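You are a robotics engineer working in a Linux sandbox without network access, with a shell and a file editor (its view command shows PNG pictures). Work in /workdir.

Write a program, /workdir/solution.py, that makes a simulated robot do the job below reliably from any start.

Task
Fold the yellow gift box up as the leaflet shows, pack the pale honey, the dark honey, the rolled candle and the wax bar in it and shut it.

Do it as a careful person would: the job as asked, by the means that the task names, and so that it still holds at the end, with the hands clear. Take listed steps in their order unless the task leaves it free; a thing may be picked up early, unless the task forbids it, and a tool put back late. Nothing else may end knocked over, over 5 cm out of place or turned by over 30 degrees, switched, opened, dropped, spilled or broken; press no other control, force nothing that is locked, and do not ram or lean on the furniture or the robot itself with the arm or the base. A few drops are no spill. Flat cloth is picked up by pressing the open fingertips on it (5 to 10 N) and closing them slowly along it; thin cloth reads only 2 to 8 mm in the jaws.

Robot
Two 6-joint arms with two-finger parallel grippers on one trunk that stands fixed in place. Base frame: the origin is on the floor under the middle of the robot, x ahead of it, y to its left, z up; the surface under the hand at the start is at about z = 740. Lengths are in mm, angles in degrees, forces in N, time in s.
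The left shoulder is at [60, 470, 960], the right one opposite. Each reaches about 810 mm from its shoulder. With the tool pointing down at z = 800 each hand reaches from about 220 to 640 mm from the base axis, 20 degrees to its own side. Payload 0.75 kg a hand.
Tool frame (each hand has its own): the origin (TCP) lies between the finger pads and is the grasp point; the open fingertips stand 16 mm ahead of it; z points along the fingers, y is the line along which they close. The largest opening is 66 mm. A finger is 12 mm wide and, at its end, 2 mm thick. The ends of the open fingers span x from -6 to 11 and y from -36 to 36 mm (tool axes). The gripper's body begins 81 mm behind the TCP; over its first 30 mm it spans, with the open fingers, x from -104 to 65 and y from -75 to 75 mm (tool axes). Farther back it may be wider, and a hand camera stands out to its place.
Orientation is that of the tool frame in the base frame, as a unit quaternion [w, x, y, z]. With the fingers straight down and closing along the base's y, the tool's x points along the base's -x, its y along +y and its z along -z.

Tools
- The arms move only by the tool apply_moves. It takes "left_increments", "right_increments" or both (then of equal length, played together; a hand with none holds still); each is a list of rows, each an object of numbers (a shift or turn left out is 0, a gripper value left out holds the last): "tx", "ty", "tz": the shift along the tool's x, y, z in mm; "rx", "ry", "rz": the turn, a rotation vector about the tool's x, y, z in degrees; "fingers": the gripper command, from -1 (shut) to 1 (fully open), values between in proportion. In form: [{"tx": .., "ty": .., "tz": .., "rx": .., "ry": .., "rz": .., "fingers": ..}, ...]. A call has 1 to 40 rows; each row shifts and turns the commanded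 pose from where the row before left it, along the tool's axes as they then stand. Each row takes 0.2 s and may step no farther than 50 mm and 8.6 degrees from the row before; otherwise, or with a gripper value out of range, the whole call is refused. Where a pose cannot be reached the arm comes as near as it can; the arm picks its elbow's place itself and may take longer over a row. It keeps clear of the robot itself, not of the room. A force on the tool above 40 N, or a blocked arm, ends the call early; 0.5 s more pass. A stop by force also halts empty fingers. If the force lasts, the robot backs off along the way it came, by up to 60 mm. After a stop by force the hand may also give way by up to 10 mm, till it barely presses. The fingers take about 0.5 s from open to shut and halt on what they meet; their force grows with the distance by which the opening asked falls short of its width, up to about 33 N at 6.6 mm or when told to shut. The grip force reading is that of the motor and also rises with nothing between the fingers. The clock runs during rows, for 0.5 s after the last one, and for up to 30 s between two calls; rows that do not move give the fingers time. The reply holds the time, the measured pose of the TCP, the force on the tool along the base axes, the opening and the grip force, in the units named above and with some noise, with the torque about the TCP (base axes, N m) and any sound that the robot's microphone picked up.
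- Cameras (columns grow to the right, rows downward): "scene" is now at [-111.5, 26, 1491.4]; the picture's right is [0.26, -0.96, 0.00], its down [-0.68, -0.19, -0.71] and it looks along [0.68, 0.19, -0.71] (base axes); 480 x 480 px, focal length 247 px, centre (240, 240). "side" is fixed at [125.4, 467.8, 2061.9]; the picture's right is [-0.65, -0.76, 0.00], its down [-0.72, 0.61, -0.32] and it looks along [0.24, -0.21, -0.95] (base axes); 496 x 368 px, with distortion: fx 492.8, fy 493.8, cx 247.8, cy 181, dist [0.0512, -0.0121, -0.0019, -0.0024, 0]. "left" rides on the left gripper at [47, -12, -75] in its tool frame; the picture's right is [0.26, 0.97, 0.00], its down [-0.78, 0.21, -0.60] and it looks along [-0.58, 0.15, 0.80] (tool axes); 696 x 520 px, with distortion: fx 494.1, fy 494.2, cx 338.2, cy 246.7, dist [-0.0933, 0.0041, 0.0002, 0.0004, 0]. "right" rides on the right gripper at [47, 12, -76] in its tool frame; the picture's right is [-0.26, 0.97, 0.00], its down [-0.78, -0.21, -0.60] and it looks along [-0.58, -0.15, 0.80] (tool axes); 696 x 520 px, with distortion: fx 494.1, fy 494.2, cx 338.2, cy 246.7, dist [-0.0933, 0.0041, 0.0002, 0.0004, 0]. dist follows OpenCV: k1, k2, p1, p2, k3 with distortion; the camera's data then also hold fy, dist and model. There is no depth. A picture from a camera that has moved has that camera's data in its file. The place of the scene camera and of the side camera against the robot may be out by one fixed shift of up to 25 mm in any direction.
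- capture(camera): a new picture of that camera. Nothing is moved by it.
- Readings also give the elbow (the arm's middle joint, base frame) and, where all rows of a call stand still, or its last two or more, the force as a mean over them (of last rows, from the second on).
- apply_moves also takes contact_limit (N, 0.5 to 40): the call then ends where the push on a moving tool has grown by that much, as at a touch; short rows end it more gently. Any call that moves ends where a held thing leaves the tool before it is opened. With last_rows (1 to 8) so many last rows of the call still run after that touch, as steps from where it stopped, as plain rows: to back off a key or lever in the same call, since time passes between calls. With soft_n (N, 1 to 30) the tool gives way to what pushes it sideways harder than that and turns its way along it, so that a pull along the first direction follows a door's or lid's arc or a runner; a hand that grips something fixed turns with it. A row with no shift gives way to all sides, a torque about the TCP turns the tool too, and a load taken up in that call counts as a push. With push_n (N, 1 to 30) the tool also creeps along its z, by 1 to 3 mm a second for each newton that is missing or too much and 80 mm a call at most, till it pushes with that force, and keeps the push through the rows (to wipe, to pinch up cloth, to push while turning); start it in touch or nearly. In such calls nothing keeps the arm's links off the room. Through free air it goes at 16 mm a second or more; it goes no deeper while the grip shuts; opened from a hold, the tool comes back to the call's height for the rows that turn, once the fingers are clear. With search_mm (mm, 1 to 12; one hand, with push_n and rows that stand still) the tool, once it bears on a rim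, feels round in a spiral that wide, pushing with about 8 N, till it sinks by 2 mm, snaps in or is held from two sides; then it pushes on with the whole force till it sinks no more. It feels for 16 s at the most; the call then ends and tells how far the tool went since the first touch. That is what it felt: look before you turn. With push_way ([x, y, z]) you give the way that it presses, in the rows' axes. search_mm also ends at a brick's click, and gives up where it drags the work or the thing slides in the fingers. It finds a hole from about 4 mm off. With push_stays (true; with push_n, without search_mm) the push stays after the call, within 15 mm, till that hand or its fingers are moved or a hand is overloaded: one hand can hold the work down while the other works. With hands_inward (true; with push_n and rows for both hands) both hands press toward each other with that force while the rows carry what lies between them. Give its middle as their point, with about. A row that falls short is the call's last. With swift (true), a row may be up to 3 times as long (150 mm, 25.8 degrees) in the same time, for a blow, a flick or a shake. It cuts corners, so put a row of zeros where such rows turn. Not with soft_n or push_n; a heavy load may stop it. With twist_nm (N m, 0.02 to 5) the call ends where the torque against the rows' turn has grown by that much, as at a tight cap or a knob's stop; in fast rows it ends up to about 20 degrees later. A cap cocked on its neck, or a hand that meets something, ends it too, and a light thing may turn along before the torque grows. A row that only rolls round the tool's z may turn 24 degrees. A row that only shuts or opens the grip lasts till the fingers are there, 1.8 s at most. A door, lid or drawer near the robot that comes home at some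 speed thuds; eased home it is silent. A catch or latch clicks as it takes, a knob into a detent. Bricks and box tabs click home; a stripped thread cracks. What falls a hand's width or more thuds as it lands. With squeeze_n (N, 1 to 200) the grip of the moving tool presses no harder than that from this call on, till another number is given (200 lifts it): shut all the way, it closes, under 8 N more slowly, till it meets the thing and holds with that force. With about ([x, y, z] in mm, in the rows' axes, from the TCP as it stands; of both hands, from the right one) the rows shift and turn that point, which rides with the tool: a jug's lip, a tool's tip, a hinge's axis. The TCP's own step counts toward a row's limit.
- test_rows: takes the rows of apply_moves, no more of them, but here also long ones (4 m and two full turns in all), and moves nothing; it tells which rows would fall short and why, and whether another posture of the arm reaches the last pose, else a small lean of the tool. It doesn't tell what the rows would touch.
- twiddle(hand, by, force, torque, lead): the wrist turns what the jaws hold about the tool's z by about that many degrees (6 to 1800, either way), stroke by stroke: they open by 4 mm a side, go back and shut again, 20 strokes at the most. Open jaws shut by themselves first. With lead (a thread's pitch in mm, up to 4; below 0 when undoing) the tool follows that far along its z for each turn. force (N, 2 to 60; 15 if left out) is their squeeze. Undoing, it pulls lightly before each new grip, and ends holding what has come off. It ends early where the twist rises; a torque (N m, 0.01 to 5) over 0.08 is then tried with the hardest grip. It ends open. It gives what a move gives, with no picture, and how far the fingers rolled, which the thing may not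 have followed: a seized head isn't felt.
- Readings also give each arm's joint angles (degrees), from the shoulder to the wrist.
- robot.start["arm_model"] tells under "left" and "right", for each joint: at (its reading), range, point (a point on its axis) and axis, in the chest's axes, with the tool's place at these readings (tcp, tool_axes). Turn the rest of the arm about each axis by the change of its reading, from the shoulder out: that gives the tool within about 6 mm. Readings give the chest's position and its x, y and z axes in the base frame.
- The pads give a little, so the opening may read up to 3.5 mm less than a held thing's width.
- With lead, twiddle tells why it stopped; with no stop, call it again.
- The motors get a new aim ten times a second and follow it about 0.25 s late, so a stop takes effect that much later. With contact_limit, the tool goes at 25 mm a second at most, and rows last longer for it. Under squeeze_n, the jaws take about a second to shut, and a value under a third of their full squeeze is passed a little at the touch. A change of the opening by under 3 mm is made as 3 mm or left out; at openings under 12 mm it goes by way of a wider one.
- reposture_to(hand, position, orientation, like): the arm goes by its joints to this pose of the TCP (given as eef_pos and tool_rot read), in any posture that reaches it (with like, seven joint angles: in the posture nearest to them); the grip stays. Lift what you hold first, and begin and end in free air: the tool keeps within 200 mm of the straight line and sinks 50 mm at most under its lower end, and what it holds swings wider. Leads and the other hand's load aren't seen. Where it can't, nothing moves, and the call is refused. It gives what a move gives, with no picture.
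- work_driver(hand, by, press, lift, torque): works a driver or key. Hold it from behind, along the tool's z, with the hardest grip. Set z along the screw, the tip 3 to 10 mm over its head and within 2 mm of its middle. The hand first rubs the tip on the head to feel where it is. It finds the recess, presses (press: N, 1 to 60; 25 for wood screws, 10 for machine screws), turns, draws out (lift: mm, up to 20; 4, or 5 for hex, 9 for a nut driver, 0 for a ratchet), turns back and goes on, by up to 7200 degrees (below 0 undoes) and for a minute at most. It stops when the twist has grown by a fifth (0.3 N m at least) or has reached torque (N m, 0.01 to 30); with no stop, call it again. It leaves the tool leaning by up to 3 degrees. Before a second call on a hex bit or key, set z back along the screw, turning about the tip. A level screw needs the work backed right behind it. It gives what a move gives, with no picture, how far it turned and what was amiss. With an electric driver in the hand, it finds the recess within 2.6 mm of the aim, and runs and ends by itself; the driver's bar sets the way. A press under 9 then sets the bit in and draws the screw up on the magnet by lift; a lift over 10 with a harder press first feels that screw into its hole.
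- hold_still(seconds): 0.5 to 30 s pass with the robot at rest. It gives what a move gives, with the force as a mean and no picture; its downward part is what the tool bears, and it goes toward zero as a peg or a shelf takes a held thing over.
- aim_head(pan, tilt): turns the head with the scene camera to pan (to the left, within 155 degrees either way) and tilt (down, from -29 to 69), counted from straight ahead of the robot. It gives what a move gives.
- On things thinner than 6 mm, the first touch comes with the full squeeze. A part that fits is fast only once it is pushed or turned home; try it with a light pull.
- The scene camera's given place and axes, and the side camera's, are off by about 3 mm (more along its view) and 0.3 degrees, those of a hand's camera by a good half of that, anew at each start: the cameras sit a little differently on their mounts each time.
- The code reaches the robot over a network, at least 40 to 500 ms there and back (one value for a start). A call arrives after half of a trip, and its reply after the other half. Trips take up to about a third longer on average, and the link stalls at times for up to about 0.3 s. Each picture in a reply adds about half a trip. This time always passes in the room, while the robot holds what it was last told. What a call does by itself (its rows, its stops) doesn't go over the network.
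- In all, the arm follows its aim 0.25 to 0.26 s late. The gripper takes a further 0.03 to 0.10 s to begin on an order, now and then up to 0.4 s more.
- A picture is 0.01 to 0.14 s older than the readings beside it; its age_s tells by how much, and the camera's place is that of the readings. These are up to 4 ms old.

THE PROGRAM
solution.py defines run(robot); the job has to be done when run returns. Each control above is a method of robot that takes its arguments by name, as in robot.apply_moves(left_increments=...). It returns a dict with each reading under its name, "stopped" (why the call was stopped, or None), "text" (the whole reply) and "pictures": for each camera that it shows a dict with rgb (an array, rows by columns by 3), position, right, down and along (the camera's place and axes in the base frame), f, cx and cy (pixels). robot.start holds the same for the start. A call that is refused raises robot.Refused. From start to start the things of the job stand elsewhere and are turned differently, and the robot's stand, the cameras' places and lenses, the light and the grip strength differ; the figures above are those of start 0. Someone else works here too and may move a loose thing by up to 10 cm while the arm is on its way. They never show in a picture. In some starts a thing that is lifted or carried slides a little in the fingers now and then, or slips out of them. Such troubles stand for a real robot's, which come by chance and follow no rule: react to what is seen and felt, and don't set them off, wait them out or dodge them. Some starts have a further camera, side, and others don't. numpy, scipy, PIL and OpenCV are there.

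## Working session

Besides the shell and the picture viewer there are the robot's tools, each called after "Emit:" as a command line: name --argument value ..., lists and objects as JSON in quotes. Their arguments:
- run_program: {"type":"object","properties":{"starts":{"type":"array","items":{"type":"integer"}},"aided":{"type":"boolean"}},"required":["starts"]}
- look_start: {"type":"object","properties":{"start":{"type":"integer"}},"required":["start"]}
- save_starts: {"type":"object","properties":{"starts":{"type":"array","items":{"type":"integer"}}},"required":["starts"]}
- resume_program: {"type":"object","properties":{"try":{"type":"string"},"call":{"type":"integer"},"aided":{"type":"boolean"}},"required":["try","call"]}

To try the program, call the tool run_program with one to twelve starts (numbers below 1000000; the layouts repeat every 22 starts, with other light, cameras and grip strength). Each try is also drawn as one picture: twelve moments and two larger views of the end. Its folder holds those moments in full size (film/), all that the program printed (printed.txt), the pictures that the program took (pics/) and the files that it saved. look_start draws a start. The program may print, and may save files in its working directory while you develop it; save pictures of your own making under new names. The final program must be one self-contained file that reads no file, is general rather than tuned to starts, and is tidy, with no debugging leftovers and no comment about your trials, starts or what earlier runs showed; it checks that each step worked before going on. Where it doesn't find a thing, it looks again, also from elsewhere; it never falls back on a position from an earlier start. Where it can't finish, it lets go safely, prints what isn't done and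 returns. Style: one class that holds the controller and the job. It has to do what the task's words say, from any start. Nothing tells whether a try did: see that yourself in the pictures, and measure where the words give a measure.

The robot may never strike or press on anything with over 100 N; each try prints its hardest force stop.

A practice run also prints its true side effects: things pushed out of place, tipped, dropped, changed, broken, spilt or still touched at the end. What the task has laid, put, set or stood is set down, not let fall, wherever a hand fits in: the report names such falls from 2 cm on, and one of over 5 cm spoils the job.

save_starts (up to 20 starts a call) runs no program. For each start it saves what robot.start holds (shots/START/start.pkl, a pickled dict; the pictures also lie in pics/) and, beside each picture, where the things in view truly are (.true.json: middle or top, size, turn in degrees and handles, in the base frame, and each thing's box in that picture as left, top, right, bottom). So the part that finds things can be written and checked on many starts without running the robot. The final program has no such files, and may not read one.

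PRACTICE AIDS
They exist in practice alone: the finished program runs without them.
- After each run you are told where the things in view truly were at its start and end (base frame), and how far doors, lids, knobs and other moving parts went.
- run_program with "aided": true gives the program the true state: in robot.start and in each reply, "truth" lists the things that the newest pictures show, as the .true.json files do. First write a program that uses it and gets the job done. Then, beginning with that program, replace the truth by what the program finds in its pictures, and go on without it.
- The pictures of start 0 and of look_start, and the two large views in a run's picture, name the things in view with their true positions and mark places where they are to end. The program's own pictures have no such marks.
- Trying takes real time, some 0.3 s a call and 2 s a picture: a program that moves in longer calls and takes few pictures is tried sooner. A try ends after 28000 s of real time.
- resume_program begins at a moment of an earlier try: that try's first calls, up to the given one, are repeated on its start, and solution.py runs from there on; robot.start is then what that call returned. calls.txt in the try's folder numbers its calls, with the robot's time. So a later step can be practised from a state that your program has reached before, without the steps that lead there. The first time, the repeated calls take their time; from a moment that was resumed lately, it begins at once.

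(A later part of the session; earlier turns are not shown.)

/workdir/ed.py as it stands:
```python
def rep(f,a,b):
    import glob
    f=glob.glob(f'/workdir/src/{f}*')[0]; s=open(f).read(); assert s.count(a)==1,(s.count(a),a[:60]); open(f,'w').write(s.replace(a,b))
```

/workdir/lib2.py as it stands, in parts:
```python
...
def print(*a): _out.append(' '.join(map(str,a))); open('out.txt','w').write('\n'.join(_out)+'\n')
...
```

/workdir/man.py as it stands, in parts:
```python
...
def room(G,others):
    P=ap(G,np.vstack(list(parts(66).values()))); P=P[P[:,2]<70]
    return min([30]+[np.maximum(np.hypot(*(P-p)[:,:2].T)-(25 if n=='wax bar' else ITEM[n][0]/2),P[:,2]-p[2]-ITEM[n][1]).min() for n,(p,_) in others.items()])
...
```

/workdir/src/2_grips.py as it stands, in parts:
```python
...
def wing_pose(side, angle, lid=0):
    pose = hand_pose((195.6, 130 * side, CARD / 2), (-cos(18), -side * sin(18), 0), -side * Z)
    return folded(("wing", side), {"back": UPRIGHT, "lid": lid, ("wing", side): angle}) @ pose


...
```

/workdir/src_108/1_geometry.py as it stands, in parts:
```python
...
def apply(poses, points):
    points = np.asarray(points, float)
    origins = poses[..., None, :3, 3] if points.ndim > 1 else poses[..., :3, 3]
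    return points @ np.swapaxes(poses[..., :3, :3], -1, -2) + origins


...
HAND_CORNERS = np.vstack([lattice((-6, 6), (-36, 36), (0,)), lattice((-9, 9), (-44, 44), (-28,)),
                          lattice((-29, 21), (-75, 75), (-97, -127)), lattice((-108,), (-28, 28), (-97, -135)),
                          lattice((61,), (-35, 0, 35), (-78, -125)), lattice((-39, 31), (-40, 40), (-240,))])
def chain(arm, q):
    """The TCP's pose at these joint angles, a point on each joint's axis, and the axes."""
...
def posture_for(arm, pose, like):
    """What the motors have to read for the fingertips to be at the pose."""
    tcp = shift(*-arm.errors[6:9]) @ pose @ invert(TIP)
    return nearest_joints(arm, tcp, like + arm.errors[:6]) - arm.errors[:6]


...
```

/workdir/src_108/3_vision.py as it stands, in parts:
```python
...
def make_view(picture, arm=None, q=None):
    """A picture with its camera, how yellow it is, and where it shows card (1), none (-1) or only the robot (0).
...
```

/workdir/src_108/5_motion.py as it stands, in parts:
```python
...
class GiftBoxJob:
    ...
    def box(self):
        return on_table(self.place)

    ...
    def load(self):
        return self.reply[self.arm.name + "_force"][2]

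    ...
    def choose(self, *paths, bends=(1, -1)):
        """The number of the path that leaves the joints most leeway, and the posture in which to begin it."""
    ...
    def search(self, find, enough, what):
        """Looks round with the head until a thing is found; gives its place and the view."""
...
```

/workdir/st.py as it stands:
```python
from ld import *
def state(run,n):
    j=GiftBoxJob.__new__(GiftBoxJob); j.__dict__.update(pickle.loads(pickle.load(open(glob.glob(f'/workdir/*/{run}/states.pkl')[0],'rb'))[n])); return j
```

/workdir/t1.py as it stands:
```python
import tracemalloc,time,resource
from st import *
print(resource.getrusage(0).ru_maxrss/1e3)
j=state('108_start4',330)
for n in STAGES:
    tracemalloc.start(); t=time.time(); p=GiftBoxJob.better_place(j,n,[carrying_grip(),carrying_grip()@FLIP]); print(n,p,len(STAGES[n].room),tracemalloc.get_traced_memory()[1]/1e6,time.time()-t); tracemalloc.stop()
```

```bash
cd /workdir && cat > e1.py <<'E'
from ed import rep
rep(6,'''        table = self.room.table
        merits = np.minimum(-(places''','''        if len(places) > 200:
            return np.concatenate([self.merits(stage, half) for half in np.array_split(places, 2)])
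        table = self.room.table
        merits = np.minimum(-(places''')
E
python3 e1.py; cat >> t1.py <<'E'
f=sorted(glob.glob('data/108_start4/pic*'))[0]; d=pickle.load(open(f,'rb')); p=dict(d['pic'],rgb=cv2.imdecode(d['pic']['rgb'],1)); v=make_view(p)
for fn in find_blank,find_leaflet,find_board:
    tracemalloc.start(); t=time.time(); print(fn(v),tracemalloc.get_traced_memory()[1]/1e6,time.time()-t); tracemalloc.stop()
E
python3 t1.py | cut -c1-90; for s in 3 19 6; do echo == $s; grep -E "pry_ear|press|FAIL|LOOK" data/108_start$s/out.txt | head -26 | grep -vE "^[0-9]+ pry_ear \[ *-?85 +1[01][0-9] +(60|3)\]" | sed 's/  */ /g; s/\[ /[/g' | cut -c1-120; done
```

```text
97.696
back wall [365. 320.   8.] 494 16.674081 0.681215763092041
front wall [425. 335. -12.] 666 16.280916 0.9667255878448486
ears [439.1 337.  -18.3] 1158 33.985409 1.5547528266906738
rocking [450. 335. -14.] 636 16.577773 0.8032321929931641
sides [439.1 337.  -18.3] 986 21.372289 1.153780460357666
packing [430. 295.  12.] 491 16.299141 1.0895726680755615
wings [385. 260.  12.] 562 12.210626 0.7729480266571045
lid [410. 365. -44.] 560 19.120084 1.699739933013916
(array([370., 290.,  12.]), np.float32(1.1376492)) 6.724864 0.30323266983032227
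(array([714., 298.,  10.]), np.float64(0.6740571889666002)) 19.41722 0.7667715549468994
(array([ 410., -100.,  160.]), np.float32(0.31128123)) 99.398497 0.12283992767333984
== 3
LOOK 1 [282.3 344.3 -2.8] d [-3.9 3.5 0.9]
43 pry_ear [85 114 2] e [-0.5 -0.7 -0.2] F [-9 0 9] w 65.9 box[4 -3 2]-1/0 
44 press [85 114 2] e [-0.4 -0.5 -0.5] F [-2 -2 17] w 65.9 box[4 -3 2]-1/0 
45 pry_ear [85 112 1] e [-0.4 -0.5 -0.4] F [0 2 21] w 61.0 box[4 -3 2]-1/0 
46 pry_ear [85 100 24] e [-2.4 -1.4 -4. ] F [-1 7 16] w 47.0 box[4 -6 2]-0/0 lbe=14
47 pry_ear [85 100 25] e [0.8 -0. -0.7] F [5 -3 -5] w 45.5 box[4 -6 2]-0/0 
48 pry_ear [85 110 31] e [1.3 -0.2 0. ] F [6 -3 -4] w 65.9 box[4 -6 2]0/0 
LOOK 1 [282.6 341.1 -2. ] d [-3. 3.5 0.8] lbe=14/14
FAIL raise_wall (1,) the crease ('back ear', 1) stands at 14 degrees only
LOOK 1 [284.2 339.9 -1.9] d [-1.4 2.3 0.8]
58 pry_ear [85 114 2] e [0.8 -0.7 -0.4] F [-5 0 6] w 65.9 box[2 -2 2]-1/0 
59 press [85 114 2] e [1.1 -0.6 -0.6] F [4 -1 12] w 65.9 box[2 -2 2]-1/0 
60 pry_ear [85 111 1] e [0.8 0.1 -0.5] F [6 3 19] w 58.8 box[2 -2 2]-1/0 
61 pry_ear [85 99 24] e [-1.1 -0.6 -1.8] F [-1 6 19] w 50.3 box[2 -4 2]-0/0 lbe=72
62 pry_ear [85 100 25] e [0. 0. 0.] F [-2 1 0] w 47.4 box[1 -11 2]-1/0 lbe=35
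63 pry_ear [85 100 24] e [-1.6 1.1 -1.8] F [-6 3 4] w 47.4 box[1 -11 2]-1/0 
64 pry_ear [85 110 32] e [0.3 -1. -0.4] F [7 -3 -3] w 65.9 box[2 -11 2]-1/0 lbe=30
LOOK 1 [282.4 332. -2.1] d [-3.4 3.6 0.8] lbe=29/30
LOOK 1 [398.6 342.8 -19.2] d [-2.4 4.5 0.8] bw=85/85 lbe=4/4
84 pry_ear [-85 114 2] e [-0.1 0.8 -0.1] F [2 2 4] w 65.9 box[4 -3 1]-1/0 
85 press [-85 114 2] e [-0.1 0.9 -0.6] F [3 3 15] w 65.9 box[4 -3 2]-1/0 
86 pry_ear [-85 112 1] e [0.3 0.8 -0.5] F [1 3 19] w 59.6 box[4 -3 2]-1/0 
87 pry_ear [-85 100 24] e [-3.6 -2.4 -4.5] F [0 4 13] w 45.5 box[4 -7 2]1/0 lfe=12
88 pry_ear [-85 100 25] e [1.8 0.5 0.5] F [2 -2 -5] w 46.6 box[4 -7 2]1/0 
== 19
LOOK 1 [273.7 343.8 18.1] d [8.5 6.2 1. ]
45 press [88 117 3] e [1. 1. 0.5] F [-1 4 19] w 56.4 box[-9 -3 2]-1/0 
LOOK 1 [288.1 338.2 11. ] d [8.1 6.8 1.1]
53 pry_ear [85 114 2] e [-0.3 -0.4 0.5] F [-10 1 11] w 66.0 box[-9 -5 2]-1/0 
54 press [85 114 2] e [0.7 -0.1 0.6] F [-3 1 29] w 66.0 box[-8 -5 2]-1/0 
55 pry_ear [85 112 1] e [0.2 -1.3 0.8] F [-1 3 27] w 59.1 box[-8 -5 2]-1/0 
56 pry_ear [85 100 24] e [0.1 0.1 0. ] F [-1 10 21] w 52.2 box[-8 -8 2]-0/0 lbe=53
57 pry_ear [84 100 24] e [0. 0. 0.] F [-2 0 0] w 46.5 box[-8 -9 2]-0/0 lbe=24
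58 pry_ear [85 100 25] e [-1.3 2.3 -0.9] F [-5 5 2] w 46.5 box[-8 -9 2]-0/0 
59 pry_ear [85 110 32] e [-1.6 -0.1 -1.9] F [5 -4 -5] w 66.0 box[-8 -11 2]-1/0 lbe=18
LOOK 1 [290.4 332.4 11.3] d [8.4 6.8 0.8] lbe=18/18
FAIL raise_wall (1,) the crease ('back ear', 1) stands at 18 degrees only
LOOK 1 [290.2 331.9 11.4] d [8.2 6.3 0.9]
72 pry_ear [85 114 2] e [2.1 -0.2 0.9] F [-4 1 10] w 66.0 box[-9 -4 2]-1/0 
73 press [85 114 2] e [2.6 -0.2 0.9] F [4 2 18] w 65.5 box[-9 -4 2]-1/0 
74 pry_ear [85 111 1] e [2.5 -1.7 1. ] F [-4 0 20] w 55.4 box[-9 -4 2]-1/0 
75 pry_ear [85 99 24] e [0.3 0.3 -1.4] F [-1 9 21] w 45.8 box[-9 -8 2]-1/0 lbe=71
76 pry_ear [85 100 24] e [1.2 -1.7 -0.7] F [5 -4 -5] w 45.3 box[-9 -11 2]-1/0 lbe=66
77 pry_ear [85 110 32] e [-0.2 -1.4 -0.7] F [6 -4 -5] w 66.0 box[-10 -12 2]-1/0 lbe=34
LOOK 1 [291.3 324.8 11.4] d [8.1 6.4 0.9] lbe=33/34
LOOK 1 [399.9 359.3 -19.2] d [8.7 7.9 1.1] bw=88/87 lbe=4/4
98 pry_ear [-85 114 2] e [-0.1 0.4 0.7] F [-1 2 11] w 65.8 box[-6 -10 2]-1/0 
99 press [-85 114 2] e [-0. 0.7 0.5] F [2 0 19] w 66.0 box[-6 -10 2]-1/0 
100 pry_ear [-85 112 1] e [0.2 0.3 0.8] F [-1 0 29] w 59.6 box[-5 -10 2]-1/0 
== 6
LOOK 1 [336.7 355.7 1. ] d [5.3 7.7 1.2]
44 pry_ear [85 114 2] e [1.2 0.6 1.3] F [0 2 14] w 65.8 box[-5 -8 2]-1/0 
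45 press [85 114 2] e [1.2 0.7 1.1] F [-2 2 22] w 65.8 box[-5 -8 2]-1/0 
46 pry_ear [85 112 1] e [1.3 0.4 1.3] F [0 5 27] w 59.8 box[-5 -8 2]-1/0 
47 pry_ear [85 100 24] e [0.9 -0.3 1.3] F [-1 9 23] w 54.7 box[-5 -9 2]-0/0 lbe=56
48 pry_ear [85 101 26] e [0. 0. 0.] F [-1 0 0] w 47.1 box[-5 -14 2]-0/0 lbe=24
49 pry_ear [85 100 25] e [-1.1 0.1 -1.8] F [-9 3 8] w 46.5 box[-5 -14 2]-0/0 
50 pry_ear [85 110 32] e [-0.8 -1.3 -0.4] F [6 -4 -5] w 65.8 box[-5 -16 2]-1/0 
LOOK 1 [337.7 347.8 1.4] d [6.1 7.8 1.2] lbe=24/24
LOOK 1 [388.3 347.7 -21. ] d [6. 8.8 0.9] bw=86/86 lbe=3/4
71 pry_ear [-85 114 2] e [0.2 -0.1 1.4] F [-9 -1 16] w 66.0 box[-2 -10 2]-1/0 
72 press [-85 114 2] e [0.4 0.1 1.3] F [2 1 22] w 66.0 box[-2 -10 2]-1/0 
73 pry_ear [-85 112 1] e [0.3 -0.2 1.6] F [-4 2 30] w 60.5 box[-2 -10 2]-1/0 
74 pry_ear [-85 100 24] e [0.9 -0.6 1. ] F [-2 6 22] w 54.5 box[-2 -10 2]-1/0 lfe=58
75 pry_ear [-86 101 25] e [0. 0. 0.] F [1 1 -1] w 46.9 box[-2 -12 2]-0/0 lfe=26
76 pry_ear [-85 100 25] e [-1.8 -0. -0.8] F [-5 1 4] w 46.9 box[-2 -12 2]-0/0 
77 pry_ear [-85 110 32] e [-0.5 -0.8 -1.6] F [6 -1 -5] w 66.0 box[0 -14 2]-0/0 
LOOK 1 [389.6 342.7 -20.2] d [6. 8. 0.9] lfe=26/26
LOOK 1 [400.5 340.7 -13.4] d [6. 9.5 0.9] fw=86/86 lfe=3/4 rfe=-0/-10
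LOOK 1 [355.9 459.7 -2.4] d [3.9 8.4 1. ] rfe=-0/-10 rbe=0/-12
111 press [-47 -129 6] e [0.6 -0.7 1.8] F [-2 2 12] w 65.3 box[-4 -9 1]-1/0 
LOOK 1 [356.3 456.8 -3. ] d [3.9 8.8 1. ] fw=73/73 rfe=87/86 rbe=0/-12
129 press [-47 129 6] e [-0.2 1.4 0.6] F [0 1 10] w 65.8 box[-3 -9 1]-1/0 
LOOK 1 [354.5 460.1 -1.3] d [4.2 8.6 1. ] fw=73/73 lfe=84/84 rbe=0/-12
```

```bash
cd /workdir && ./lg 108 0 272 340; sed -n 1,30p u7.py | cut -c1-160; ls runs/108_start0/film | head -20 | tr '\n' ' '
```

```text
272 seat_back [23 90 43] e [4. 0.1 3.8] F [4 -1 6] w 1.8 box[13 -2 2]4/1 lbe=86 low=30 bw=92
273 seat_back [26 91 46] e [2. 0.5 1.6] F [0 0 -1] w 1.8 box[13 -2 2]5/0 lbe=84 low=32 bw=88
274 grip [26 91 46] e [1.7 1.6 1.9] F [0 1 -3] w 29.9 box[12 -2 1]5/0 lbe=81
275 seat_back [-11 92 93] e [-0.1 -0.3 -0.4] F [6 1 -4] w 29.9 box[12 -2 1]5/0 
LOOK 1 [463.3 339.1 -12.5] d [-4.8 -0.6 0.3] bw=86/88 low=32/32
#279 step14 lock_side[1] t=691
281 approach [-8 192 64] e [0.6 -0.4 -1.1] F [1 1 3] w 31.9 box[5 2 1]-0/0 
282 settle [-8 192 64] e [-0.4 -1.8 -1.7] F [7 5 -6] w 31.9 box[5 2 1]-0/0 
283 settle [-8 192 64] e [-0.4 1.7 1.7] F [0 0 -5] w 31.9 box[5 2 1]-0/0 
284 grip [-8 192 64] e [-0.4 2. 2. ] F [0 -1 1] w 1.8 box[5 2 1]-0/0 
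285 lock_side [-8 51 94] e [0.3 0.6 0.1] F [-5 3 3] w 1.8 box[6 -2 2]0/0 liw=16 lwt=50 lfe=89 low=82 lbe=88 bw=83
286 lock_side [-8 38 67] e [0. -0.1 1.9] F [6 -3 -2] w 24.1 box[6 -2 1]-0/0 liw=14 lwt=68 low=86
287 stroke [-8 35 66] e [-0.2 1.1 1.3] F [6 -2 -2] w 27.2 box[6 -3 1]0/0 lwt=77 low=84
288 stroke [-8 36 73] e [0. 1.1 0.3] F [-7 -1 2] w 27.0 box[7 -4 1]0/0 liw=12 lwt=84 low=82
289 stroke [-8 49 70] e [0.5 0.5 0.7] F [-8 -2 2] w 0.0 box[7 -4 1]0/0 liw=10 lwt=86 low=80
290 stroke [-8 47 70] e [1.2 1.4 0.4] F [-6 2 4] w 0.0 box[7 -6 1]-0/0 lwt=89 low=78
291 stroke [-8 75 85] e [-0.2 0.2 0.4] F [7 -2 -3] w 64.4 box[7 -6 1]0/0 
292 stroke [-8 80 62] e [0.3 0.3 0.3] F [-6 -3 4] w 64.4 box[7 -7 1]0/0 
293 stroke [-8 66 63] e [-1.2 0.6 0.4] F [5 2 -2] w 45.0 box[6 -10 1]1/0 lwt=87 low=84
294 stroke [-8 60 54] e [1.4 1.1 2.2] F [2 1 7] w 42.8 box[8 -11 1]0/0 lwt=83 liw=23 low=90 lbe=102
295 stroke [-8 55 46] e [0.2 1.7 0.5] F [1 2 7] w 39.4 box[8 -17 1]0/0 lwt=90 liw=33 lbe=90
296 stroke [-8 82 35] e [-0.5 1. 0.2] F [1 0 5] w 26.3 box[7 2 1]0/0 lwt=96 liw=55 bw=85
297 stroke [-8 81 20] e [1.2 0.7 0.6] F [1 1 5] w 27.4 box[8 1 1]-0/0 liw=60 lwt=98
298 stroke [-8 85 20] e [-0.2 1.5 0.2] F [-6 -1 5] w 23.9 box[6 5 1]-1/0 liw=64
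299 stroke [-8 88 21] e [0.2 0.1 -0.7] F [-6 -1 2] w 16.7 box[7 3 2]-1/0 liw=92 lwt=78
300 stroke [-11 91 21] e [0. 0. 0.] F [0 -1 0] w 10.3 box[6 2 2]1/0 liw=100 lwt=80
301 stroke [-8 90 22] e [0.7 0.4 0.6] F [-1 0 0] w 10.1 box[11 2 3]1/1 
302 heard: click, click
302 stroke [-8 90 23] e [-1. -0.5 -1.8] F [6 1 -5] w 8.5 box[7 1 1]0/0 bw=87
303 stroke [-8 90 22] e [1.3 0.2 -0.8] F [-3 -2 4] w 8.3 box[9 1 2]-0/0 
304 seat_tabs [-8 86 20] e [-0. 3.5 1.8] F [-5 4 11] w 11.3 box[8 0 2]1/0 liw=94 lwt=86
305 stroke [-8 90 26] e [0.1 -0.4 -0.1] F [1 -1 -5] w 40.0 box[9 -2 1]-0/0 
306 stroke [-8 90 92] e [-0.4 0.8 -1.8] F [0 0 -6] w 40.0 box[9 -2 1]-0/0 
LOOK 1 [462.1 315.1 -12.7] d [-5. -0.7 0.1]
#310 step15 lock_side[-1] t=777
312 approach [-8 -184 75] e [0.7 1. -1.4] F [1 -2 2] w 32.0 box[5 2 1]-0/0 
313 settle [-8 -184 75] e [0.4 1.5 -0.7] F [8 -8 -5] w 32.0 box[5 2 1]-0/0 
314 settle [-8 -184 75] e [0.3 -0.5 0.3] F [0 1 -4] w 32.0 box[5 2 1]-0/0 
315 grip [-8 -184 75] e [0.8 -2. 2.2] F [6 -7 0] w 1.8 box[5 2 2]-0/0 
316 lock_side [-8 -51 94] e [0.7 -0. 0.8] F [-4 -2 5] w 1.8 box[4 7 1]-1/0 riw=17 rwt=53 row=79
317 lock_side [-8 -38 67] e [1. -0.3 2. ] F [6 1 -4] w 24.1 box[4 7 1]-1/0 riw=15 rwt=75
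318 stroke [-8 -35 66] e [2.3 0.6 1.7] F [1 1 -4] w 27.2 box[5 8 1]-0/0 rwt=83 row=78
319 stroke [-8 -36 73] e [1.1 -0.6 -0.1] F [-6 3 3] w 27.2 box[5 10 1]-0/0 riw=13 rwt=89 row=74
320 stroke [-8 -49 70] e [1.2 0.3 0.3] F [-4 3 3] w 0.0 box[5 11 1]-0/0 riw=11 rwt=93 row=71
321 stroke [-8 -47 70] e [0.5 0.7 -0. ] F [0 0 4] w 0.0 box[3 12 1]-1/0 riw=13
322 stroke [-8 -75 85] e [2.6 -1. 2.4] F [0 2 -3] w 64.3 box[6 24 1]-1/0 riw=16 row=60
323 stroke [-8 -80 62] e [2.2 -0.3 0.8] F [-5 3 4] w 64.4 box[6 25 1]-1/0 rwt=96
324 stroke [-8 -66 63] e [1.3 -1. 2.9] F [6 -4 -2] w 45.4 box[4 29 1]-1/0 riw=13 row=62 rfe=90
325 stroke [-8 -60 54] e [4.9 -4.1 13.2] F [1 -4 9] w 42.1 box[8 31 1]-1/0 riw=18 rwt=92 rbe=91
326 stroke [-8 -55 46] e [11. -5.3 19.8] F [-9 -2 35] w 40.0 box[13 31 1]-1/0 riw=52 rwt=64 row=65 rfe=94 rbe=95
327 stroke [-8 -81 35] e [17.2 -0.4 30.9] F [-16 8 34] w 28.4 box[19 5 2]-1/0 riw=54 rwt=62
328 STOP row 3 (left hand): the force on the tool passed its limit at 43 N (the readings are from [11 -82 67] e [0. 0. 0.] F [-1 1 6] w 26.6 box[21 4 
FAIL lock_side (-1,) row 3 (left hand): the force on the tool passed its limit at 43 N (the readings
329 grip [11 -82 67] e [-0. -1.9 0.3] F [0 0 5] w 65.5 box[22 20 1]-1/0 riw=49
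330 let_go [-3 -83 104] e [-1.7 -1.7 -4.8] F [7 -2 -4] w 65.7 box[19 23 1]-2/0 riw=28 rwt=56 rfe=90 row=44 rbe=90
LOOK 1 [485.7 352.8 -15.1] d [-4.5 -0. -0.1] row=42/44 rwt=44/56 riw=44/28
PLACE sides [485.7 352.8 -15.1] -> [485.7 352.8 -15.1] [21. 21.]
338 approach [-8 -109 86] e [-0.3 1.4 -1.6] F [-6 0 2] w 31.7 box[4 1 1]0/0 
339 settle [-8 -109 86] e [1.7 -0.2 -0.7] F [-1 -1 -5] w 31.7 box[4 1 1]0/0 
340 settle [-8 -109 86] e [1.7 -0.5 1.7] F [8 -1 -5] w 31.7 box[4 1 1]0/0 
from ld import *
# u7.py run n crease : shows a look and the scores of a crease
L=load('data/'+sys.argv[1]); ims=[]
for n in eval(sys.argv[2]):
    l=min(L,key=lambda l:abs(l['n']-n)); v=vw(l); s,lead=fit_box([v],l['state'],l['changes'],l['locked']); ims.append(draw(v))
    for k in sys.argv[3:]:
        c=LONG[k]; t=l['T'].get(c,0); print(l['n'],k,round(l['state'][c]),round(s[c]),t,[(a,round(match_score(v,{**s,c:a}))) for a in range(int(t)-28,int(t)+21,
cv2.imwrite('v/a.png',np.hstack(ims))
00_0s.png 01_28s.png 02_74s.png 03_113s.png 04_180s.png 05_256s.png 06_356s.png 07_497s.png 08_690s.png 09_812s.png 10_955s.png 11_1076s.png 
```

```bash
cd /workdir && ./lg 108 0 341 372 "travel|reposture|settle" | sed 's/ e \[[^]]*\]//'; for s in 3 4 6 11 14 19; do echo -n "$s: "; awk '/step14/,/step16/' data/108_start$s/out.txt | python3 -c "
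import sys,re
for l in sys.stdin:
    if l[0]=='#': print('|',end=' ');continue
    if 'stroke' in l or 'lock_side' in l:
        m=re.search(r'[lr]ow=(\d+)',l); print(m[1] if m else '.',end=' ')
    if 'click' in l: print('C',end=' ')
    if 'seat_tabs' in l: print('s',end=' ')
print()"; done
```

```text
341 grip [-8 -109 86] F [4 1 0] w 1.8 box[5 -2 2]-0/0 
342 lock_side [-8 -51 94] F [1 -1 3] w 1.8 box[2 36 9]-0/4 riw=24 rwt=50 row=46
343 lock_side [-8 -51 94] F [-6 -3 4] w 1.8 box[5 37 7]-0/3 riw=30 rwt=63 row=52
344 lock_side [-8 -38 67] F [7 2 -5] w 24.1 box[5 41 1]0/0 riw=34 rwt=74 row=48
345 stroke [-8 -35 66] F [7 1 -3] w 27.2 box[5 42 1]-0/0 riw=36 rwt=77
346 stroke [-8 -36 73] F [-6 3 2] w 27.0 box[5 43 1]-0/0 row=46
347 stroke [-8 -49 70] F [-6 2 2] w 0.0 box[5 43 1]-0/0 riw=40 rwt=82 row=31
348 stroke [-8 -47 70] F [-6 -1 3] w 0.0 box[5 44 1]-0/0 rwt=79 row=43
349 stroke [-8 -75 85] F [7 2 -3] w 63.7 box[6 48 1]-1/0 riw=38
350 stroke [-8 -80 62] F [-7 3 3] w 63.7 box[6 49 1]-0/0 rwt=77
351 stroke [-8 -66 63] F [7 -3 -3] w 44.6 box[6 50 1]-1/0 row=48
352 stroke [-8 -60 54] F [-3 -3 22] w 44.8 box[10 53 1]-1/0 rwt=80
353 stroke [-8 -55 46] F [-10 -3 35] w 38.5 box[15 53 2]-1/0 
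354 stroke [-8 -82 35] F [-3 -1 13] w 26.6 box[18 48 60]-2/39 riw=43 rwt=79 rfe=88 row=39 rbe=85
355 stroke [-8 -80 20] F [-9 -5 31] w 29.0 box[19 50 62]-1/40 riw=58 rwt=64
356 stroke [-8 -85 20] F [-12 1 23] w 22.7 box[19 47 66]-1/44 riw=95 rwt=27 row=44
357 stroke [-8 -88 21] F [-4 3 19] w 15.1 box[18 45 67]-1/44 riw=106 rwt=16
358 stroke [-8 -90 22] F [2 2 2] w 10.1 box[12 50 30]1/18 riw=98 rwt=31 row=18
359 stroke [-8 -90 23] F [5 -2 -2] w 4.1 box[13 56 1]-1/0 riw=86 rwt=55 row=-0
360 stroke [-8 -90 22] F [-4 1 6] w 0.0 box[14 58 1]-1/0 
361 seat_tabs [-8 -86 20] F [-1 -1 4] w 0.0 box[19 74 1]-4/0 riw=72 rwt=46 row=8
362 seat_tabs [-8 -85 20] F [1 -2 3] w 0.0 box[20 77 1]-5/0 rwt=48 riw=74
363 seat_tabs [-8 -83 20] F [-1 -1 3] w 0.0 box[21 79 1]-5/0 rwt=50 riw=75 row=11
364 seat_tabs [-8 -82 20] F [-7 -3 9] w 0.0 box[23 81 1]-5/0 riw=74
365 stroke [-8 -90 26] F [-6 2 3] w 39.8 box[25 91 1]-7/0 rwt=38 riw=61 row=16
366 stroke [-8 -76 52] F [6 -1 -5] w 61.6 box[27 101 1]-8/0 row=18
367 stroke [-8 -71 78] F [-7 -2 3] w 61.6 box[27 102 1]-9/0 riw=64 rwt=41
368 stroke [-8 -96 126] F [0 1 -6] w 61.6 box[27 102 1]-9/0 riw=61 rwt=38
FAIL lock_side (-1,) the tabs of the side wall didn't click
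369 grip [-8 -96 126] F [0 0 -6] w 65.5 box[27 102 1]-9/0 
370 let_go [-19 -85 161] F [3 0 -5] w 65.5 box[27 102 1]-9/0 
3: | 89 . . . . 86 . 84 89 . . . . . . . . . . . C s . . | 90 . . 88 . 86 . 84 90 . . . . . . C . . . . s . . | 
4: | 90 . . 87 . 84 . 82 89 . . . . . . . . . . C s . . | 90 . 88 . 85 82 80 78 83 87 . 89 . . . . . . . C s . . | 
6: | 89 90 . . . . 87 . 89 . . . . . . . C . . . . s . . | 90 . . 88 . 86 83 . 88 90 . . . . . . . . C . . . . s . . | 
11: | 90 . . 88 . 85 . 83 88 90 . . . . . . . . C s . . | 90 . . 88 . 85 . 82 87 90 . . . . . . . . C s . . | 
14: | 90 . . 88 86 84 82 80 87 90 . . . . . . . . . C s . . | 90 . 89 . 86 . 83 81 87 90 . . . . . . . . . C s . . | 
19: | 85 88 90 . 88 85 83 81 . 90 . . . . . . . . . . C s s . . | 90 . . . 89 86 83 . . 89 90 . . . . C . . . . . s s . . | 
```

```bash
cd /workdir && for r in 108_start{0,3,4,6,11,14,19} 106_start{2,5,7,9}; do awk '/step14/,/step16/' data/$r/out.txt | grep -A1 -E "^[0-9]+ grip" | grep -v '^--' | head -4 | sed 's/  */ /g; s/\[ /[/g; s/^[0-9]* [a-z_]* \[[^]]*\]//; s/ w [0-9.]*//; s/[lr][fb]e=[0-9]*//g; s/[fb]w=[0-9]*//g' | paste - - | sed "s/^/${r#*start}/; s/F \[[^]]*\]//"; done
```

```text
0 e [-0.4 2. 2. ]  box[5 2 1]-0/0 	 e [0.3 0.6 0.1] F [-5 3 3] box[6 -2 2]0/0 liw=16 lwt=50  low=82  
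0 e [0.8 -2. 2.2]  box[5 2 2]-0/0 	 e [0.7 -0. 0.8] F [-4 -2 5] box[4 7 1]-1/0 riw=17 rwt=53 row=79
3 e [-0.4 -0.2 1.5]  box[4 -5 2]-1/0 	 e [0.5 -2.8 0.2] F [-5 2 5] box[5 -5 1]-1/0 liw=15 lwt=45 low=89 
3 e [-0.3 1.9 0.5]  box[4 -4 2]-1/0 	 e [0. 0.1 -0.1] F [-6 -3 4] box[3 -7 2]-1/0 riw=16 rwt=43 row=90  
4 e [-0. -1.7 -1.6]  box[-4 -1 1]0/0 	 e [0.4 0.4 -0.4] F [-5 2 5] box[-4 2 1]1/0 liw=17 lwt=42 low=90   
4 e [0.7 0.3 0. ]  box[-5 0 2]0/0 	 e [2.1 1.1 0.2] F [-2 -1 3] box[-2 -1 2]-0/0 riw=15 rwt=44 row=90  
6 e [0.1 -0.8 -1.6]  box[-5 -10 1]-1/0 	 e [1.2 -0.2 0.5] F [-6 3 5] box[-5 -10 1]-1/0 liw=15 lwt=45 low=89   
6 e [1. 0.2 0.8]  box[-5 -10 2]-1/0 	 e [0.6 -0.3 0.7] F [-5 -2 5] box[-6 -12 1]-2/0 riw=14 rwt=44 row=90 
11 e [-0. 0.1 1.7]  box[-8 -6 2]-0/0 low=38	 e [1.3 -1.3 0.7] F [-5 3 4] box[-8 -3 1]-1/0 liw=16 lwt=43 low=90   
11 e [-0.2 1.2 0.2]  box[-8 -5 2]-0/0 	 e [-1. -0.9 0.7] F [-5 -1 3] box[-9 -9 2]-1/0 riw=15 rwt=42 row=90  
14 e [-0.7 0.8 0.4]  box[2 1 2]0/0 	 e [0.8 -1.3 0.5] F [-4 1 4] box[2 2 2]-0/0 liw=15 lwt=44 low=90 
14 e [-0.2 0.4 -2.1]  box[1 1 1]-0/0 	 e [0. -0.5 0. ] F [-5 -3 2] box[1 -2 2]-0/0 riw=16 rwt=43 row=90 
19 e [0.2 0.2 -0.8]  box[-7 -8 2]-1/0 	 e [1. 9.7 8.5] F [-6 3 3] box[-7 -7 2]-1/0 liw=16 lwt=37  low=85  
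19 e [-1.7 1.4 0.8]  box[-7 -8 2]-1/0 	 e [-1.5 -14.2 9.5] F [1 0 3] box[-6 -11 2]-1/0 riw=20 rwt=23 row=90  
2 e [-1.1 -0.9 0.2]  box[2 -8 2]-1/0 	 e [0.3 -1.3 0.6] F [-5 3 3] box[3 -8 2]-1/0 liw=15 lwt=44  low=89   
2 e [0. 0. 1.7]  box[1 -8 2]-1/0 	 e [0.1 -0.6 0.1] F [-4 -1 5] box[1 -9 1]-1/0 riw=15 rwt=45 row=90 
5 e [0.6 -0.8 -1.2]  box[5 6 1]1/0 	 e [1.5 0.1 0.4] F [-6 3 4] box[5 6 2]0/0 liw=17 lwt=41 low=90   
5 e [1.4 0.3 -0. ]  box[3 6 2]0/0 	 e [1. -2.6 3.7] F [-7 -2 4] box[2 6 2]-0/0 riw=15 rwt=44 row=86  
7 e [0.6 0.5 1.8]  box[-9 -1 2]0/0 	 e [1. -0.7 0.6] F [-5 3 4] box[-9 -4 2]0/0 liw=14 lwt=49  low=85  
9 e [0.7 0.3 1. ]  box[6 8 2]1/0 	 e [0.5 1.1 -0. ] F [-5 3 5] box[5 4 1]0/0 liw=15 lwt=51  low=83  
9 e [0. 0.1 -1.9]  box[6 8 1]1/0 	 e [0.7 -3.2 3.3] F [-6 -1 4] box[6 5 1]0/0 riw=15 rwt=40 row=90  
```

```bash
cd /workdir && for s in 3 19 11; do echo == $s; awk '/step25/,/step26/' data/108_start$s/out.txt | grep -vE "travel|reposture|settle" | sed 's/  */ /g; s/\[ /[/g' | cut -c1-140 | awk 'NR>1&&NR<11'; done; grep -A2 step24 data/108_start{3,19,11,6}/out.txt | grep PLACE | cut -c1-120; ./lg 108 11 540 572
```

```text
== 3
456 approach [-44 -81 76] e [1.2 -2.4 -1.3] F [-7 -7 4] w 0.0 box[1 -5 1]-1/0 
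459 hold_box [-44 -81 68] e [1.6 0.7 2. ] F [-7 -8 5] w 0.0 box[1 -5 1]-1/0 
460 press [-44 -81 68] e [1.6 0.6 1.9] F [5 7 12] w 0.0 box[1 -5 1]-1/0 
461 press [-44 -81 68] e [1.7 0.5 1.8] F [4 5 16] w 0.0 box[1 -5 2]-1/0 
LOOK 1 [385.2 256.9 12.9] d [-2.6 4.3 1. ]
466 grip [58 -130 141] e [0. 1. 0.5] F [5 -9 0] w 1.9 box[2 -5 1]-1/0 
467 fold_wing [45 -36 141] e [-0.4 -2.2 0.8] F [-7 1 1] w 2.2 box[1 -5 1]-1/0 rlw=159 lid=-4 tuck=-31
468 wait [45 -36 141] e [-0. -2.1 0.9] F [-6 1 1] w 2.6 box[2 -5 1]-1/0 
469 STOP stopped in row 10 (left hand): the arm was blocked; the commanded pose is now the measured one [33 -38 145] e [0. 0. 0.] F [-1 0 0]
== 19
513 approach [-43 -82 76] e [-1.8 -2.8 -2.9] F [-8 -9 4] w 0.0 box[-11 -4 1]-2/0 
516 hold_box [-43 -82 68] e [2.5 1.4 4.9] F [-8 -9 8] w 0.0 box[-11 -3 1]-2/0 
517 press [-43 -82 68] e [2.7 1.3 4.7] F [2 1 16] w 0.0 box[-10 -4 1]-2/0 
LOOK 1 [359.4 279.6 19.5] d [9.1 7.9 1.5]
523 grip [58 -130 141] e [0.9 0.7 2.4] F [0 -3 0] w 1.8 box[-11 -4 1]-2/0 
524 fold_wing [46 -36 141] e [-0.7 -4. 1.7] F [-5 -1 2] w 2.5 box[-11 -4 1]-2/0 rlw=158 lid=-4 tuck=-33
525 wait [46 -36 141] e [-0.5 -4. 1.8] F [-4 -1 2] w 2.5 box[-11 -4 1]-2/0 
526 STOP stopped in row 12 (left hand): the arm was blocked; the commanded pose is now the measured one [29 -38 141] e [0. 0. 0.] F [-1 -2 7
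FAIL fold_wing (-1,) stopped in row 12 (left hand): the arm was blocked; the commanded pose is now the measured
== 11
501 approach [-44 -81 76] e [-4.1 0.8 -2. ] F [-7 -7 4] w 0.0 box[-11 0 1]-0/0 
504 hold_box [-44 -81 68] e [0.2 1. 0.2] F [-6 -8 5] w 0.0 box[-11 0 1]-0/0 
505 press [-44 -81 68] e [0.4 0.3 -1.9] F [6 8 10] w 0.0 box[-11 0 2]-0/0 
506 press [-44 -81 68] e [0.5 0.1 -1.9] F [7 8 16] w 0.0 box[-11 0 2]-0/0 
LOOK 1 [381.7 261.9 14.4] d [10.6 2.5 0.4] lwt=89/82 liw=89/97
512 grip [58 -130 141] e [-0.5 1.8 -0.3] F [-9 14 0] w 1.9 box[-11 0 1]-0/0 
513 fold_wing [45 -36 141] e [0.9 -3. 0.4] F [-6 0 0] w 2.6 box[-10 0 2]-1/0 rlw=159 lid=-5 tuck=-31
514 wait [45 -36 141] e [1. -2.8 0.2] F [-6 0 0] w 2.6 box[-10 0 2]-1/0 
515 fold_wing [11 -79 141] e [4.3 2.1 4.3] F [-5 12 3] w 1.9 box[-17 0 3]4/1 rlw=97 tuck=0 lid=-2
data/108_start3/out.txt-PLACE wings [440.7 348.3  19.9] -> [385. 255.  12.] [-32.9  30. ]
data/108_start19/out.txt-PLACE wings [389.  435.7  26.3] -> [355. 275.  18.] [-31.5  30. ]
data/108_start11/out.txt-PLACE wings [428.1 297.3  10.2] -> [385. 260.  14.] [12.4 30. ]
data/108_start6/out.txt-PLACE wings [466.  432.6  31.2] -> [380. 265.  20.] [-30.2  30. ]
540 carry [4 -34 21] e [-1.1 0.5 1.6] F [-7 9 7] w 2.0 box[48 -22 1]12/0 
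541 grip [-58 0 21] e [0.6 1.3 -0. ] F [-4 6 2] w 29.9 box[-12 3 1]0/0 
542 carry [-60 0 61] e [0.8 0.6 1.2] F [0 1 -5] w 29.9 box[-12 3 1]0/0 
LOOK 1 [437.2 260.7 30.5] d [9.3 4.1 0.3] lwt=89/82 liw=89/97
PLACE lid [437.2 260.7 30.5] -> [437.2 260.7 30.5] [29.1 29.1]
#544 step30 fold_tuck[] t=1350
546 settle [59 0 218] e [0.8 -0.9 0.8] F [6 -6 -1] w 29.9 box[-10 1 1]-1/0 
547 settle [59 0 218] e [0.1 -0.2 1.1] F [7 -7 0] w 29.9 box[-10 1 1]-1/0 
548 grip [59 0 218] e [0. -0.2 1. ] F [6 -6 0] w 1.9 box[-10 2 1]-0/0 
549 fold_tuck [2 0 163] e [-0.4 2.8 0.3] F [-1 4 5] w 2.0 box[6 6 2]-0/1 tuck=90 lid=10
550 wait [2 0 163] e [-0.4 2.9 0.2] F [-1 2 4] w 2.0 box[6 6 3]-0/1 
551 fold_tuck [14 0 197] e [0.7 3.3 0.7] F [0 2 0] w 1.9 box[3 7 2]1/0 tuck=51 lid=6
552 grip [14 0 197] e [0.5 1.5 1.3] F [0 -2 -6] w 19.9 box[3 7 1]1/0 lid=2
553 fold_tuck [-16 17 217] e [-0.5 2.7 0.2] F [2 -7 -1] w 19.9 box[3 7 1]1/0 
LOOK 1 [446.3 273. 31.2] d [10.1 4.9 0.2] tuck=54/51 lwt=89/82 liw=89/97
#555 step31 shut_lid[] t=1381
557 settle [62 0 186] e [-2.2 2.5 -5.2] F [-12 10 -2] w 66.0 box[-11 1 1]-0/0 
558 settle [62 0 186] e [-0.8 0.6 -2.5] F [-10 10 -3] w 66.0 box[-11 1 1]-0/0 
559 shut_lid [58 0 182] e [0.8 0.1 2.6] F [10 -10 0] w 66.0 box[-11 1 1]-0/0 
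560 shut_lid [28 0 165] e [2. 0.6 4. ] F [9 -9 2] w 66.0 box[-11 1 1]-0/0 tuck=63 lid=9
561 shut_lid [17 0 148] e [1.2 -0.8 3.1] F [3 -1 6] w 60.4 box[-11 1 1]-0/0 tuck=86 lid=13
562 shut_lid [16 0 139] e [0.6 -0.7 7.2] F [8 -8 3] w 49.5 box[-11 1 1]-0/0 tuck=101
563 shut_lid [-1 0 123] e [1.2 -2.1 7.1] F [7 -10 2] w 46.2 box[-11 1 1]0/0 tuck=112 lid=25
564 shut_lid [-12 0 98] e [2.3 -2. 9.1] F [4 -8 1] w 47.3 box[-13 1 1]-0/0 tuck=124 lid=38
565 shut_lid [-14 0 83] e [-0.6 -2.5 5. ] F [-1 -2 8] w 47.4 box[-13 1 1]-0/0 tuck=128 lid=53
566 shut_lid [-25 0 80] e [3.3 -1.2 5. ] F [-2 5 3] w 66.0 box[-13 1 1]-0/0 tuck=109
567 shut_lid [-30 0 77] e [-0.2 -1.3 3. ] F [-5 7 4] w 65.6 box[-13 1 1]-0/0 lid=73 tuck=73
568 shut_lid [-31 0 72] e [-0.4 -1.3 3.8] F [-6 6 4] w 65.6 box[-13 1 1]-0/0 lid=82 tuck=70
LOOK 1 [442.9 270.5 31.2] d [10.3 3. -0.1] lid=48/45 tuck=69/70 lwt=89/82 liw=89/97
FAIL shut_lid () the crease lid stands at 48 degrees only
```

```bash
cd /workdir && cat > t1.py <<'E'
from st import *
for run,n in(('108_start3',451),('108_start19',508),('107_start2',453)):
    ks=pickle.load(open(f'data/{run}/states.pkl','rb')).keys(); j=state(run,min(ks,key=lambda k:abs(k-n))); print(run,j.place)
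    path=[wing_pose(-1,a) for a in np.linspace(0,164,12)]
    q=j.choose(path)[1]
    for p,a in zip(path,np.linspace(0,164,12)):
        q=posture_for(j.left,j.box@p,q)
        if a>80 or a==0: print(round(a),q.round(),chain(j.left,q)[1][[2,4]].round().tolist())
print(j.left.limits.T)
E
python3 t1.py; grep -E "^(468|469) " runs/108_start3/calls.txt | cut -c1-300;./lg 108 3 469 474 x
```

```text
108_start3 [385.7 257.   12.9]
0 [ 42.  54.  36.  -8. 104. 142.] [[266.0, 284.0, 1088.0], [488.0, 82.0, 1087.0]]
89 [ 46.  20.  97. -16.  55.  67.] [[169.0, 357.0, 1222.0], [356.0, 164.0, 1089.0]]
104 [ 43.  16. 103. -13.  48.  49.] [[162.0, 374.0, 1232.0], [353.0, 193.0, 1089.0]]
119 [ 40.  13. 106.  -7.  43.  28.] [[158.0, 388.0, 1238.0], [358.0, 221.0, 1089.0]]
134 [ 36.  12. 108.   1.  41.   4.] [[159.0, 399.0, 1240.0], [369.0, 248.0, 1089.0]]
149 [ 31.  13. 108.   9.  42. -21.] [[166.0, 405.0, 1239.0], [387.0, 270.0, 1088.0]]
164 [ 28.  15. 105.  16.  46. -43.] [[179.0, 408.0, 1235.0], [410.0, 287.0, 1088.0]]
108_start19 [359.  278.6  19.5]
0 [ 40.  45.  54.  -5. 100. 148.] [[254.0, 307.0, 1131.0], [482.0, 116.0, 1086.0]]
89 [ 46.  16. 103. -16.  58.  74.] [[157.0, 370.0, 1232.0], [341.0, 182.0, 1088.0]]
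104 [ 43.  12. 109. -14.  51.  57.] [[147.0, 387.0, 1241.0], [335.0, 210.0, 1088.0]]
119 [ 40.   9. 113.  -9.  46.  36.] [[141.0, 402.0, 1247.0], [336.0, 239.0, 1088.0]]
134 [ 36.   7. 115.  -1.  42.  12.] [[139.0, 413.0, 1250.0], [345.0, 267.0, 1088.0]]
149 [ 31.   7. 116.   8.  42. -14.] [[144.0, 420.0, 1250.0], [360.0, 291.0, 1087.0]]
164 [ 26.   9. 114.  16.  45. -38.] [[154.0, 424.0, 1247.0], [381.0, 311.0, 1087.0]]
107_start2 [427.3 283.7   7.8]
0 [ 39.  58.  29.  -9. 106. 137.] [[282.0, 290.0, 1070.0], [514.0, 101.0, 1086.0]]
89 [ 40.  20.  96. -13.  53.  59.] [[183.0, 367.0, 1221.0], [389.0, 194.0, 1088.0]]
104 [ 37.  17. 101.  -9.  47.  39.] [[177.0, 382.0, 1229.0], [389.0, 223.0, 1088.0]]
119 [ 33.  16. 103.  -2.  43.  17.] [[176.0, 394.0, 1233.0], [396.0, 251.0, 1088.0]]
134 [ 29.  16. 104.   7.  43.  -8.] [[180.0, 403.0, 1233.0], [410.0, 276.0, 1087.0]]
149 [ 25.  17. 101.  14.  46. -31.] [[191.0, 409.0, 1230.0], [430.0, 297.0, 1087.0]]
164 [ 22.  20.  97.  19.  51. -51.] [[206.0, 411.0, 1222.0], [454.0, 312.0, 1087.0]]
[[-175. -104.    2. -175. -105. -175.]
 [ 175.   70.  178.  175.  126.  175.]]
468 1101.9 s hold_still
469 1104.8 s apply_moves
469 STOP row 10 (left hand): the arm was blocked one [33 -38 145] e [0. 0. 0.] F [-1 0 0] w 1.9 box[-3 -3 2]2/0 rlw=153 lid=-1 tuck=-13
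FAIL fold_wing (-1,) row 10 (left hand): the arm was blocked
470 grip [33 -38 145] e [-0.5 1.5 -0.6] F [-1 1 2] w 30.0 box[-3 -3 1]2/0 rlw=133 lid=-4
471 let_go [27 -30 183] e [-0.5 2.7 -6. ] F [0 1 -4] w 30.0 box[-3 -3 1]2/0 lid=-1 rlw=94
472 travel [27 -30 303] e [-0.4 1.4 -6. ] F [-1 0 -5] w 30.0 box[-3 -3 1]2/0 
473 reposture [27 -30 303] e [9.8 280.4 -4.8] F [7 -2 2] w 30.0 box[-3 -3 1]2/0 
474 travel [32 253 300] e [-0.1 0.3 0.6] F [8 -1 3] w 65.9 box[-3 -3 1]2/0 
```

```bash
cd /workdir && grep -n -A14 "^def parts" lib3.py | cut -c1-220; sed -n 465,469p runs/108_start3/calls.txt; cat > t1.py <<'E'
from st import *
names=['tip']*4+['fing']*4+['rail']*8+['motor']*4+['cam']*6+['wrist']*4
for side in -1,1:
  for a in 130,150,164:
    P=apply(wing_pose(side,a),HAND_CORNERS)
    print(side,a,[(n,p.round().astype(int).tolist()) for n,p in zip(names,P) if p[0]>50 and n not in('tip','fing')])
E
python3 t1.py
```

```text
85:def parts(w): return dict(BODY,fp=FING+[0,w/2,0],fm=(FING+[0,w/2,0])*[1,-1,1])
86-def pdist(P,poly):
87-    a=np.array(poly,float); d=np.roll(a,-1,0)-a; r=P[:,None,:2]-a; t=np.clip((r*d).sum(2)/(d*d).sum(1),0,1)
88-    e=np.linalg.norm(r-t[...,None]*d,axis=2).min(1); c=d[:,0]*r[...,1]-d[:,1]*r[...,0]; e[(c>=0).all(1)|(c<=0).all(1)]=0
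89-    return np.hypot(e,P[:,2]-1.4)-1.4
90-def clear(G,w,A,lim=8,skip=()):
91-    out={}
92-    for k,P in parts(w).items():
93-        P=ap(G,P)
94-        if P[:,2].min()<lim: out[k+'/table']=int(P[:,2].min())
95-        for n in PAN:
96-            if n in skip and k[0]=='f': continue
97-            d=pdist(ap(inv(panel(n,A)),P),PAN[n][3]).min()
98-            if d<lim: out[k+'/'+n]=int(round(d))
99-    return out
465 1089.3 s apply_moves
466 1090.6 s apply_moves
467 1098.0 s apply_moves
468 1101.9 s hold_still
469 1104.8 s apply_moves
-1 130 [('rail', [69, 8, 242]), ('rail', [62, 14, 270]), ('motor', [61, -119, 266]), ('motor', [52, -112, 302]), ('motor', [97, -76, 266]), ('motor', [88, -69, 302])]
-1 150 [('rail', [99, -1, 241]), ('rail', [95, 7, 270]), ('rail', [75, 40, 226]), ('rail', [71, 48, 255]), ('motor', [96, -89, 266]), ('motor', [91, -79, 302]), ('wrist', [53, 12, 381])]
-1 164 [('rail', [118, -13, 241]), ('rail', [115, -4, 270]), ('rail', [104, 33, 226]), ('rail', [102, 42, 254]), ('motor', [93, -98, 266]), ('motor', [91, -87, 302]), ('cam', [57, 53, 196]), ('cam', [53, 67, 241]), ('wrist', [76, 11, 381]), ('wrist', [58, 75, 359])]
1 130 [('rail', [69, -8, 242]), ('rail', [62, -14, 270]), ('motor', [97, 76, 266]), ('motor', [88, 69, 302]), ('motor', [61, 119, 266]), ('motor', [52, 112, 302])]
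1 150 [('rail', [99, 1, 241]), ('rail', [95, -7, 270]), ('rail', [75, -40, 226]), ('rail', [71, -48, 255]), ('motor', [96, 89, 266]), ('motor', [91, 79, 302]), ('wrist', [53, -12, 381])]
1 164 [('rail', [118, 13, 241]), ('rail', [115, 4, 270]), ('rail', [104, -33, 226]), ('rail', [102, -42, 254]), ('motor', [93, 98, 266]), ('motor', [91, 87, 302]), ('cam', [57, -53, 196]), ('cam', [53, -67, 241]), ('wrist', [76, -11, 381]), ('wrist', [58, -75, 359])]
```

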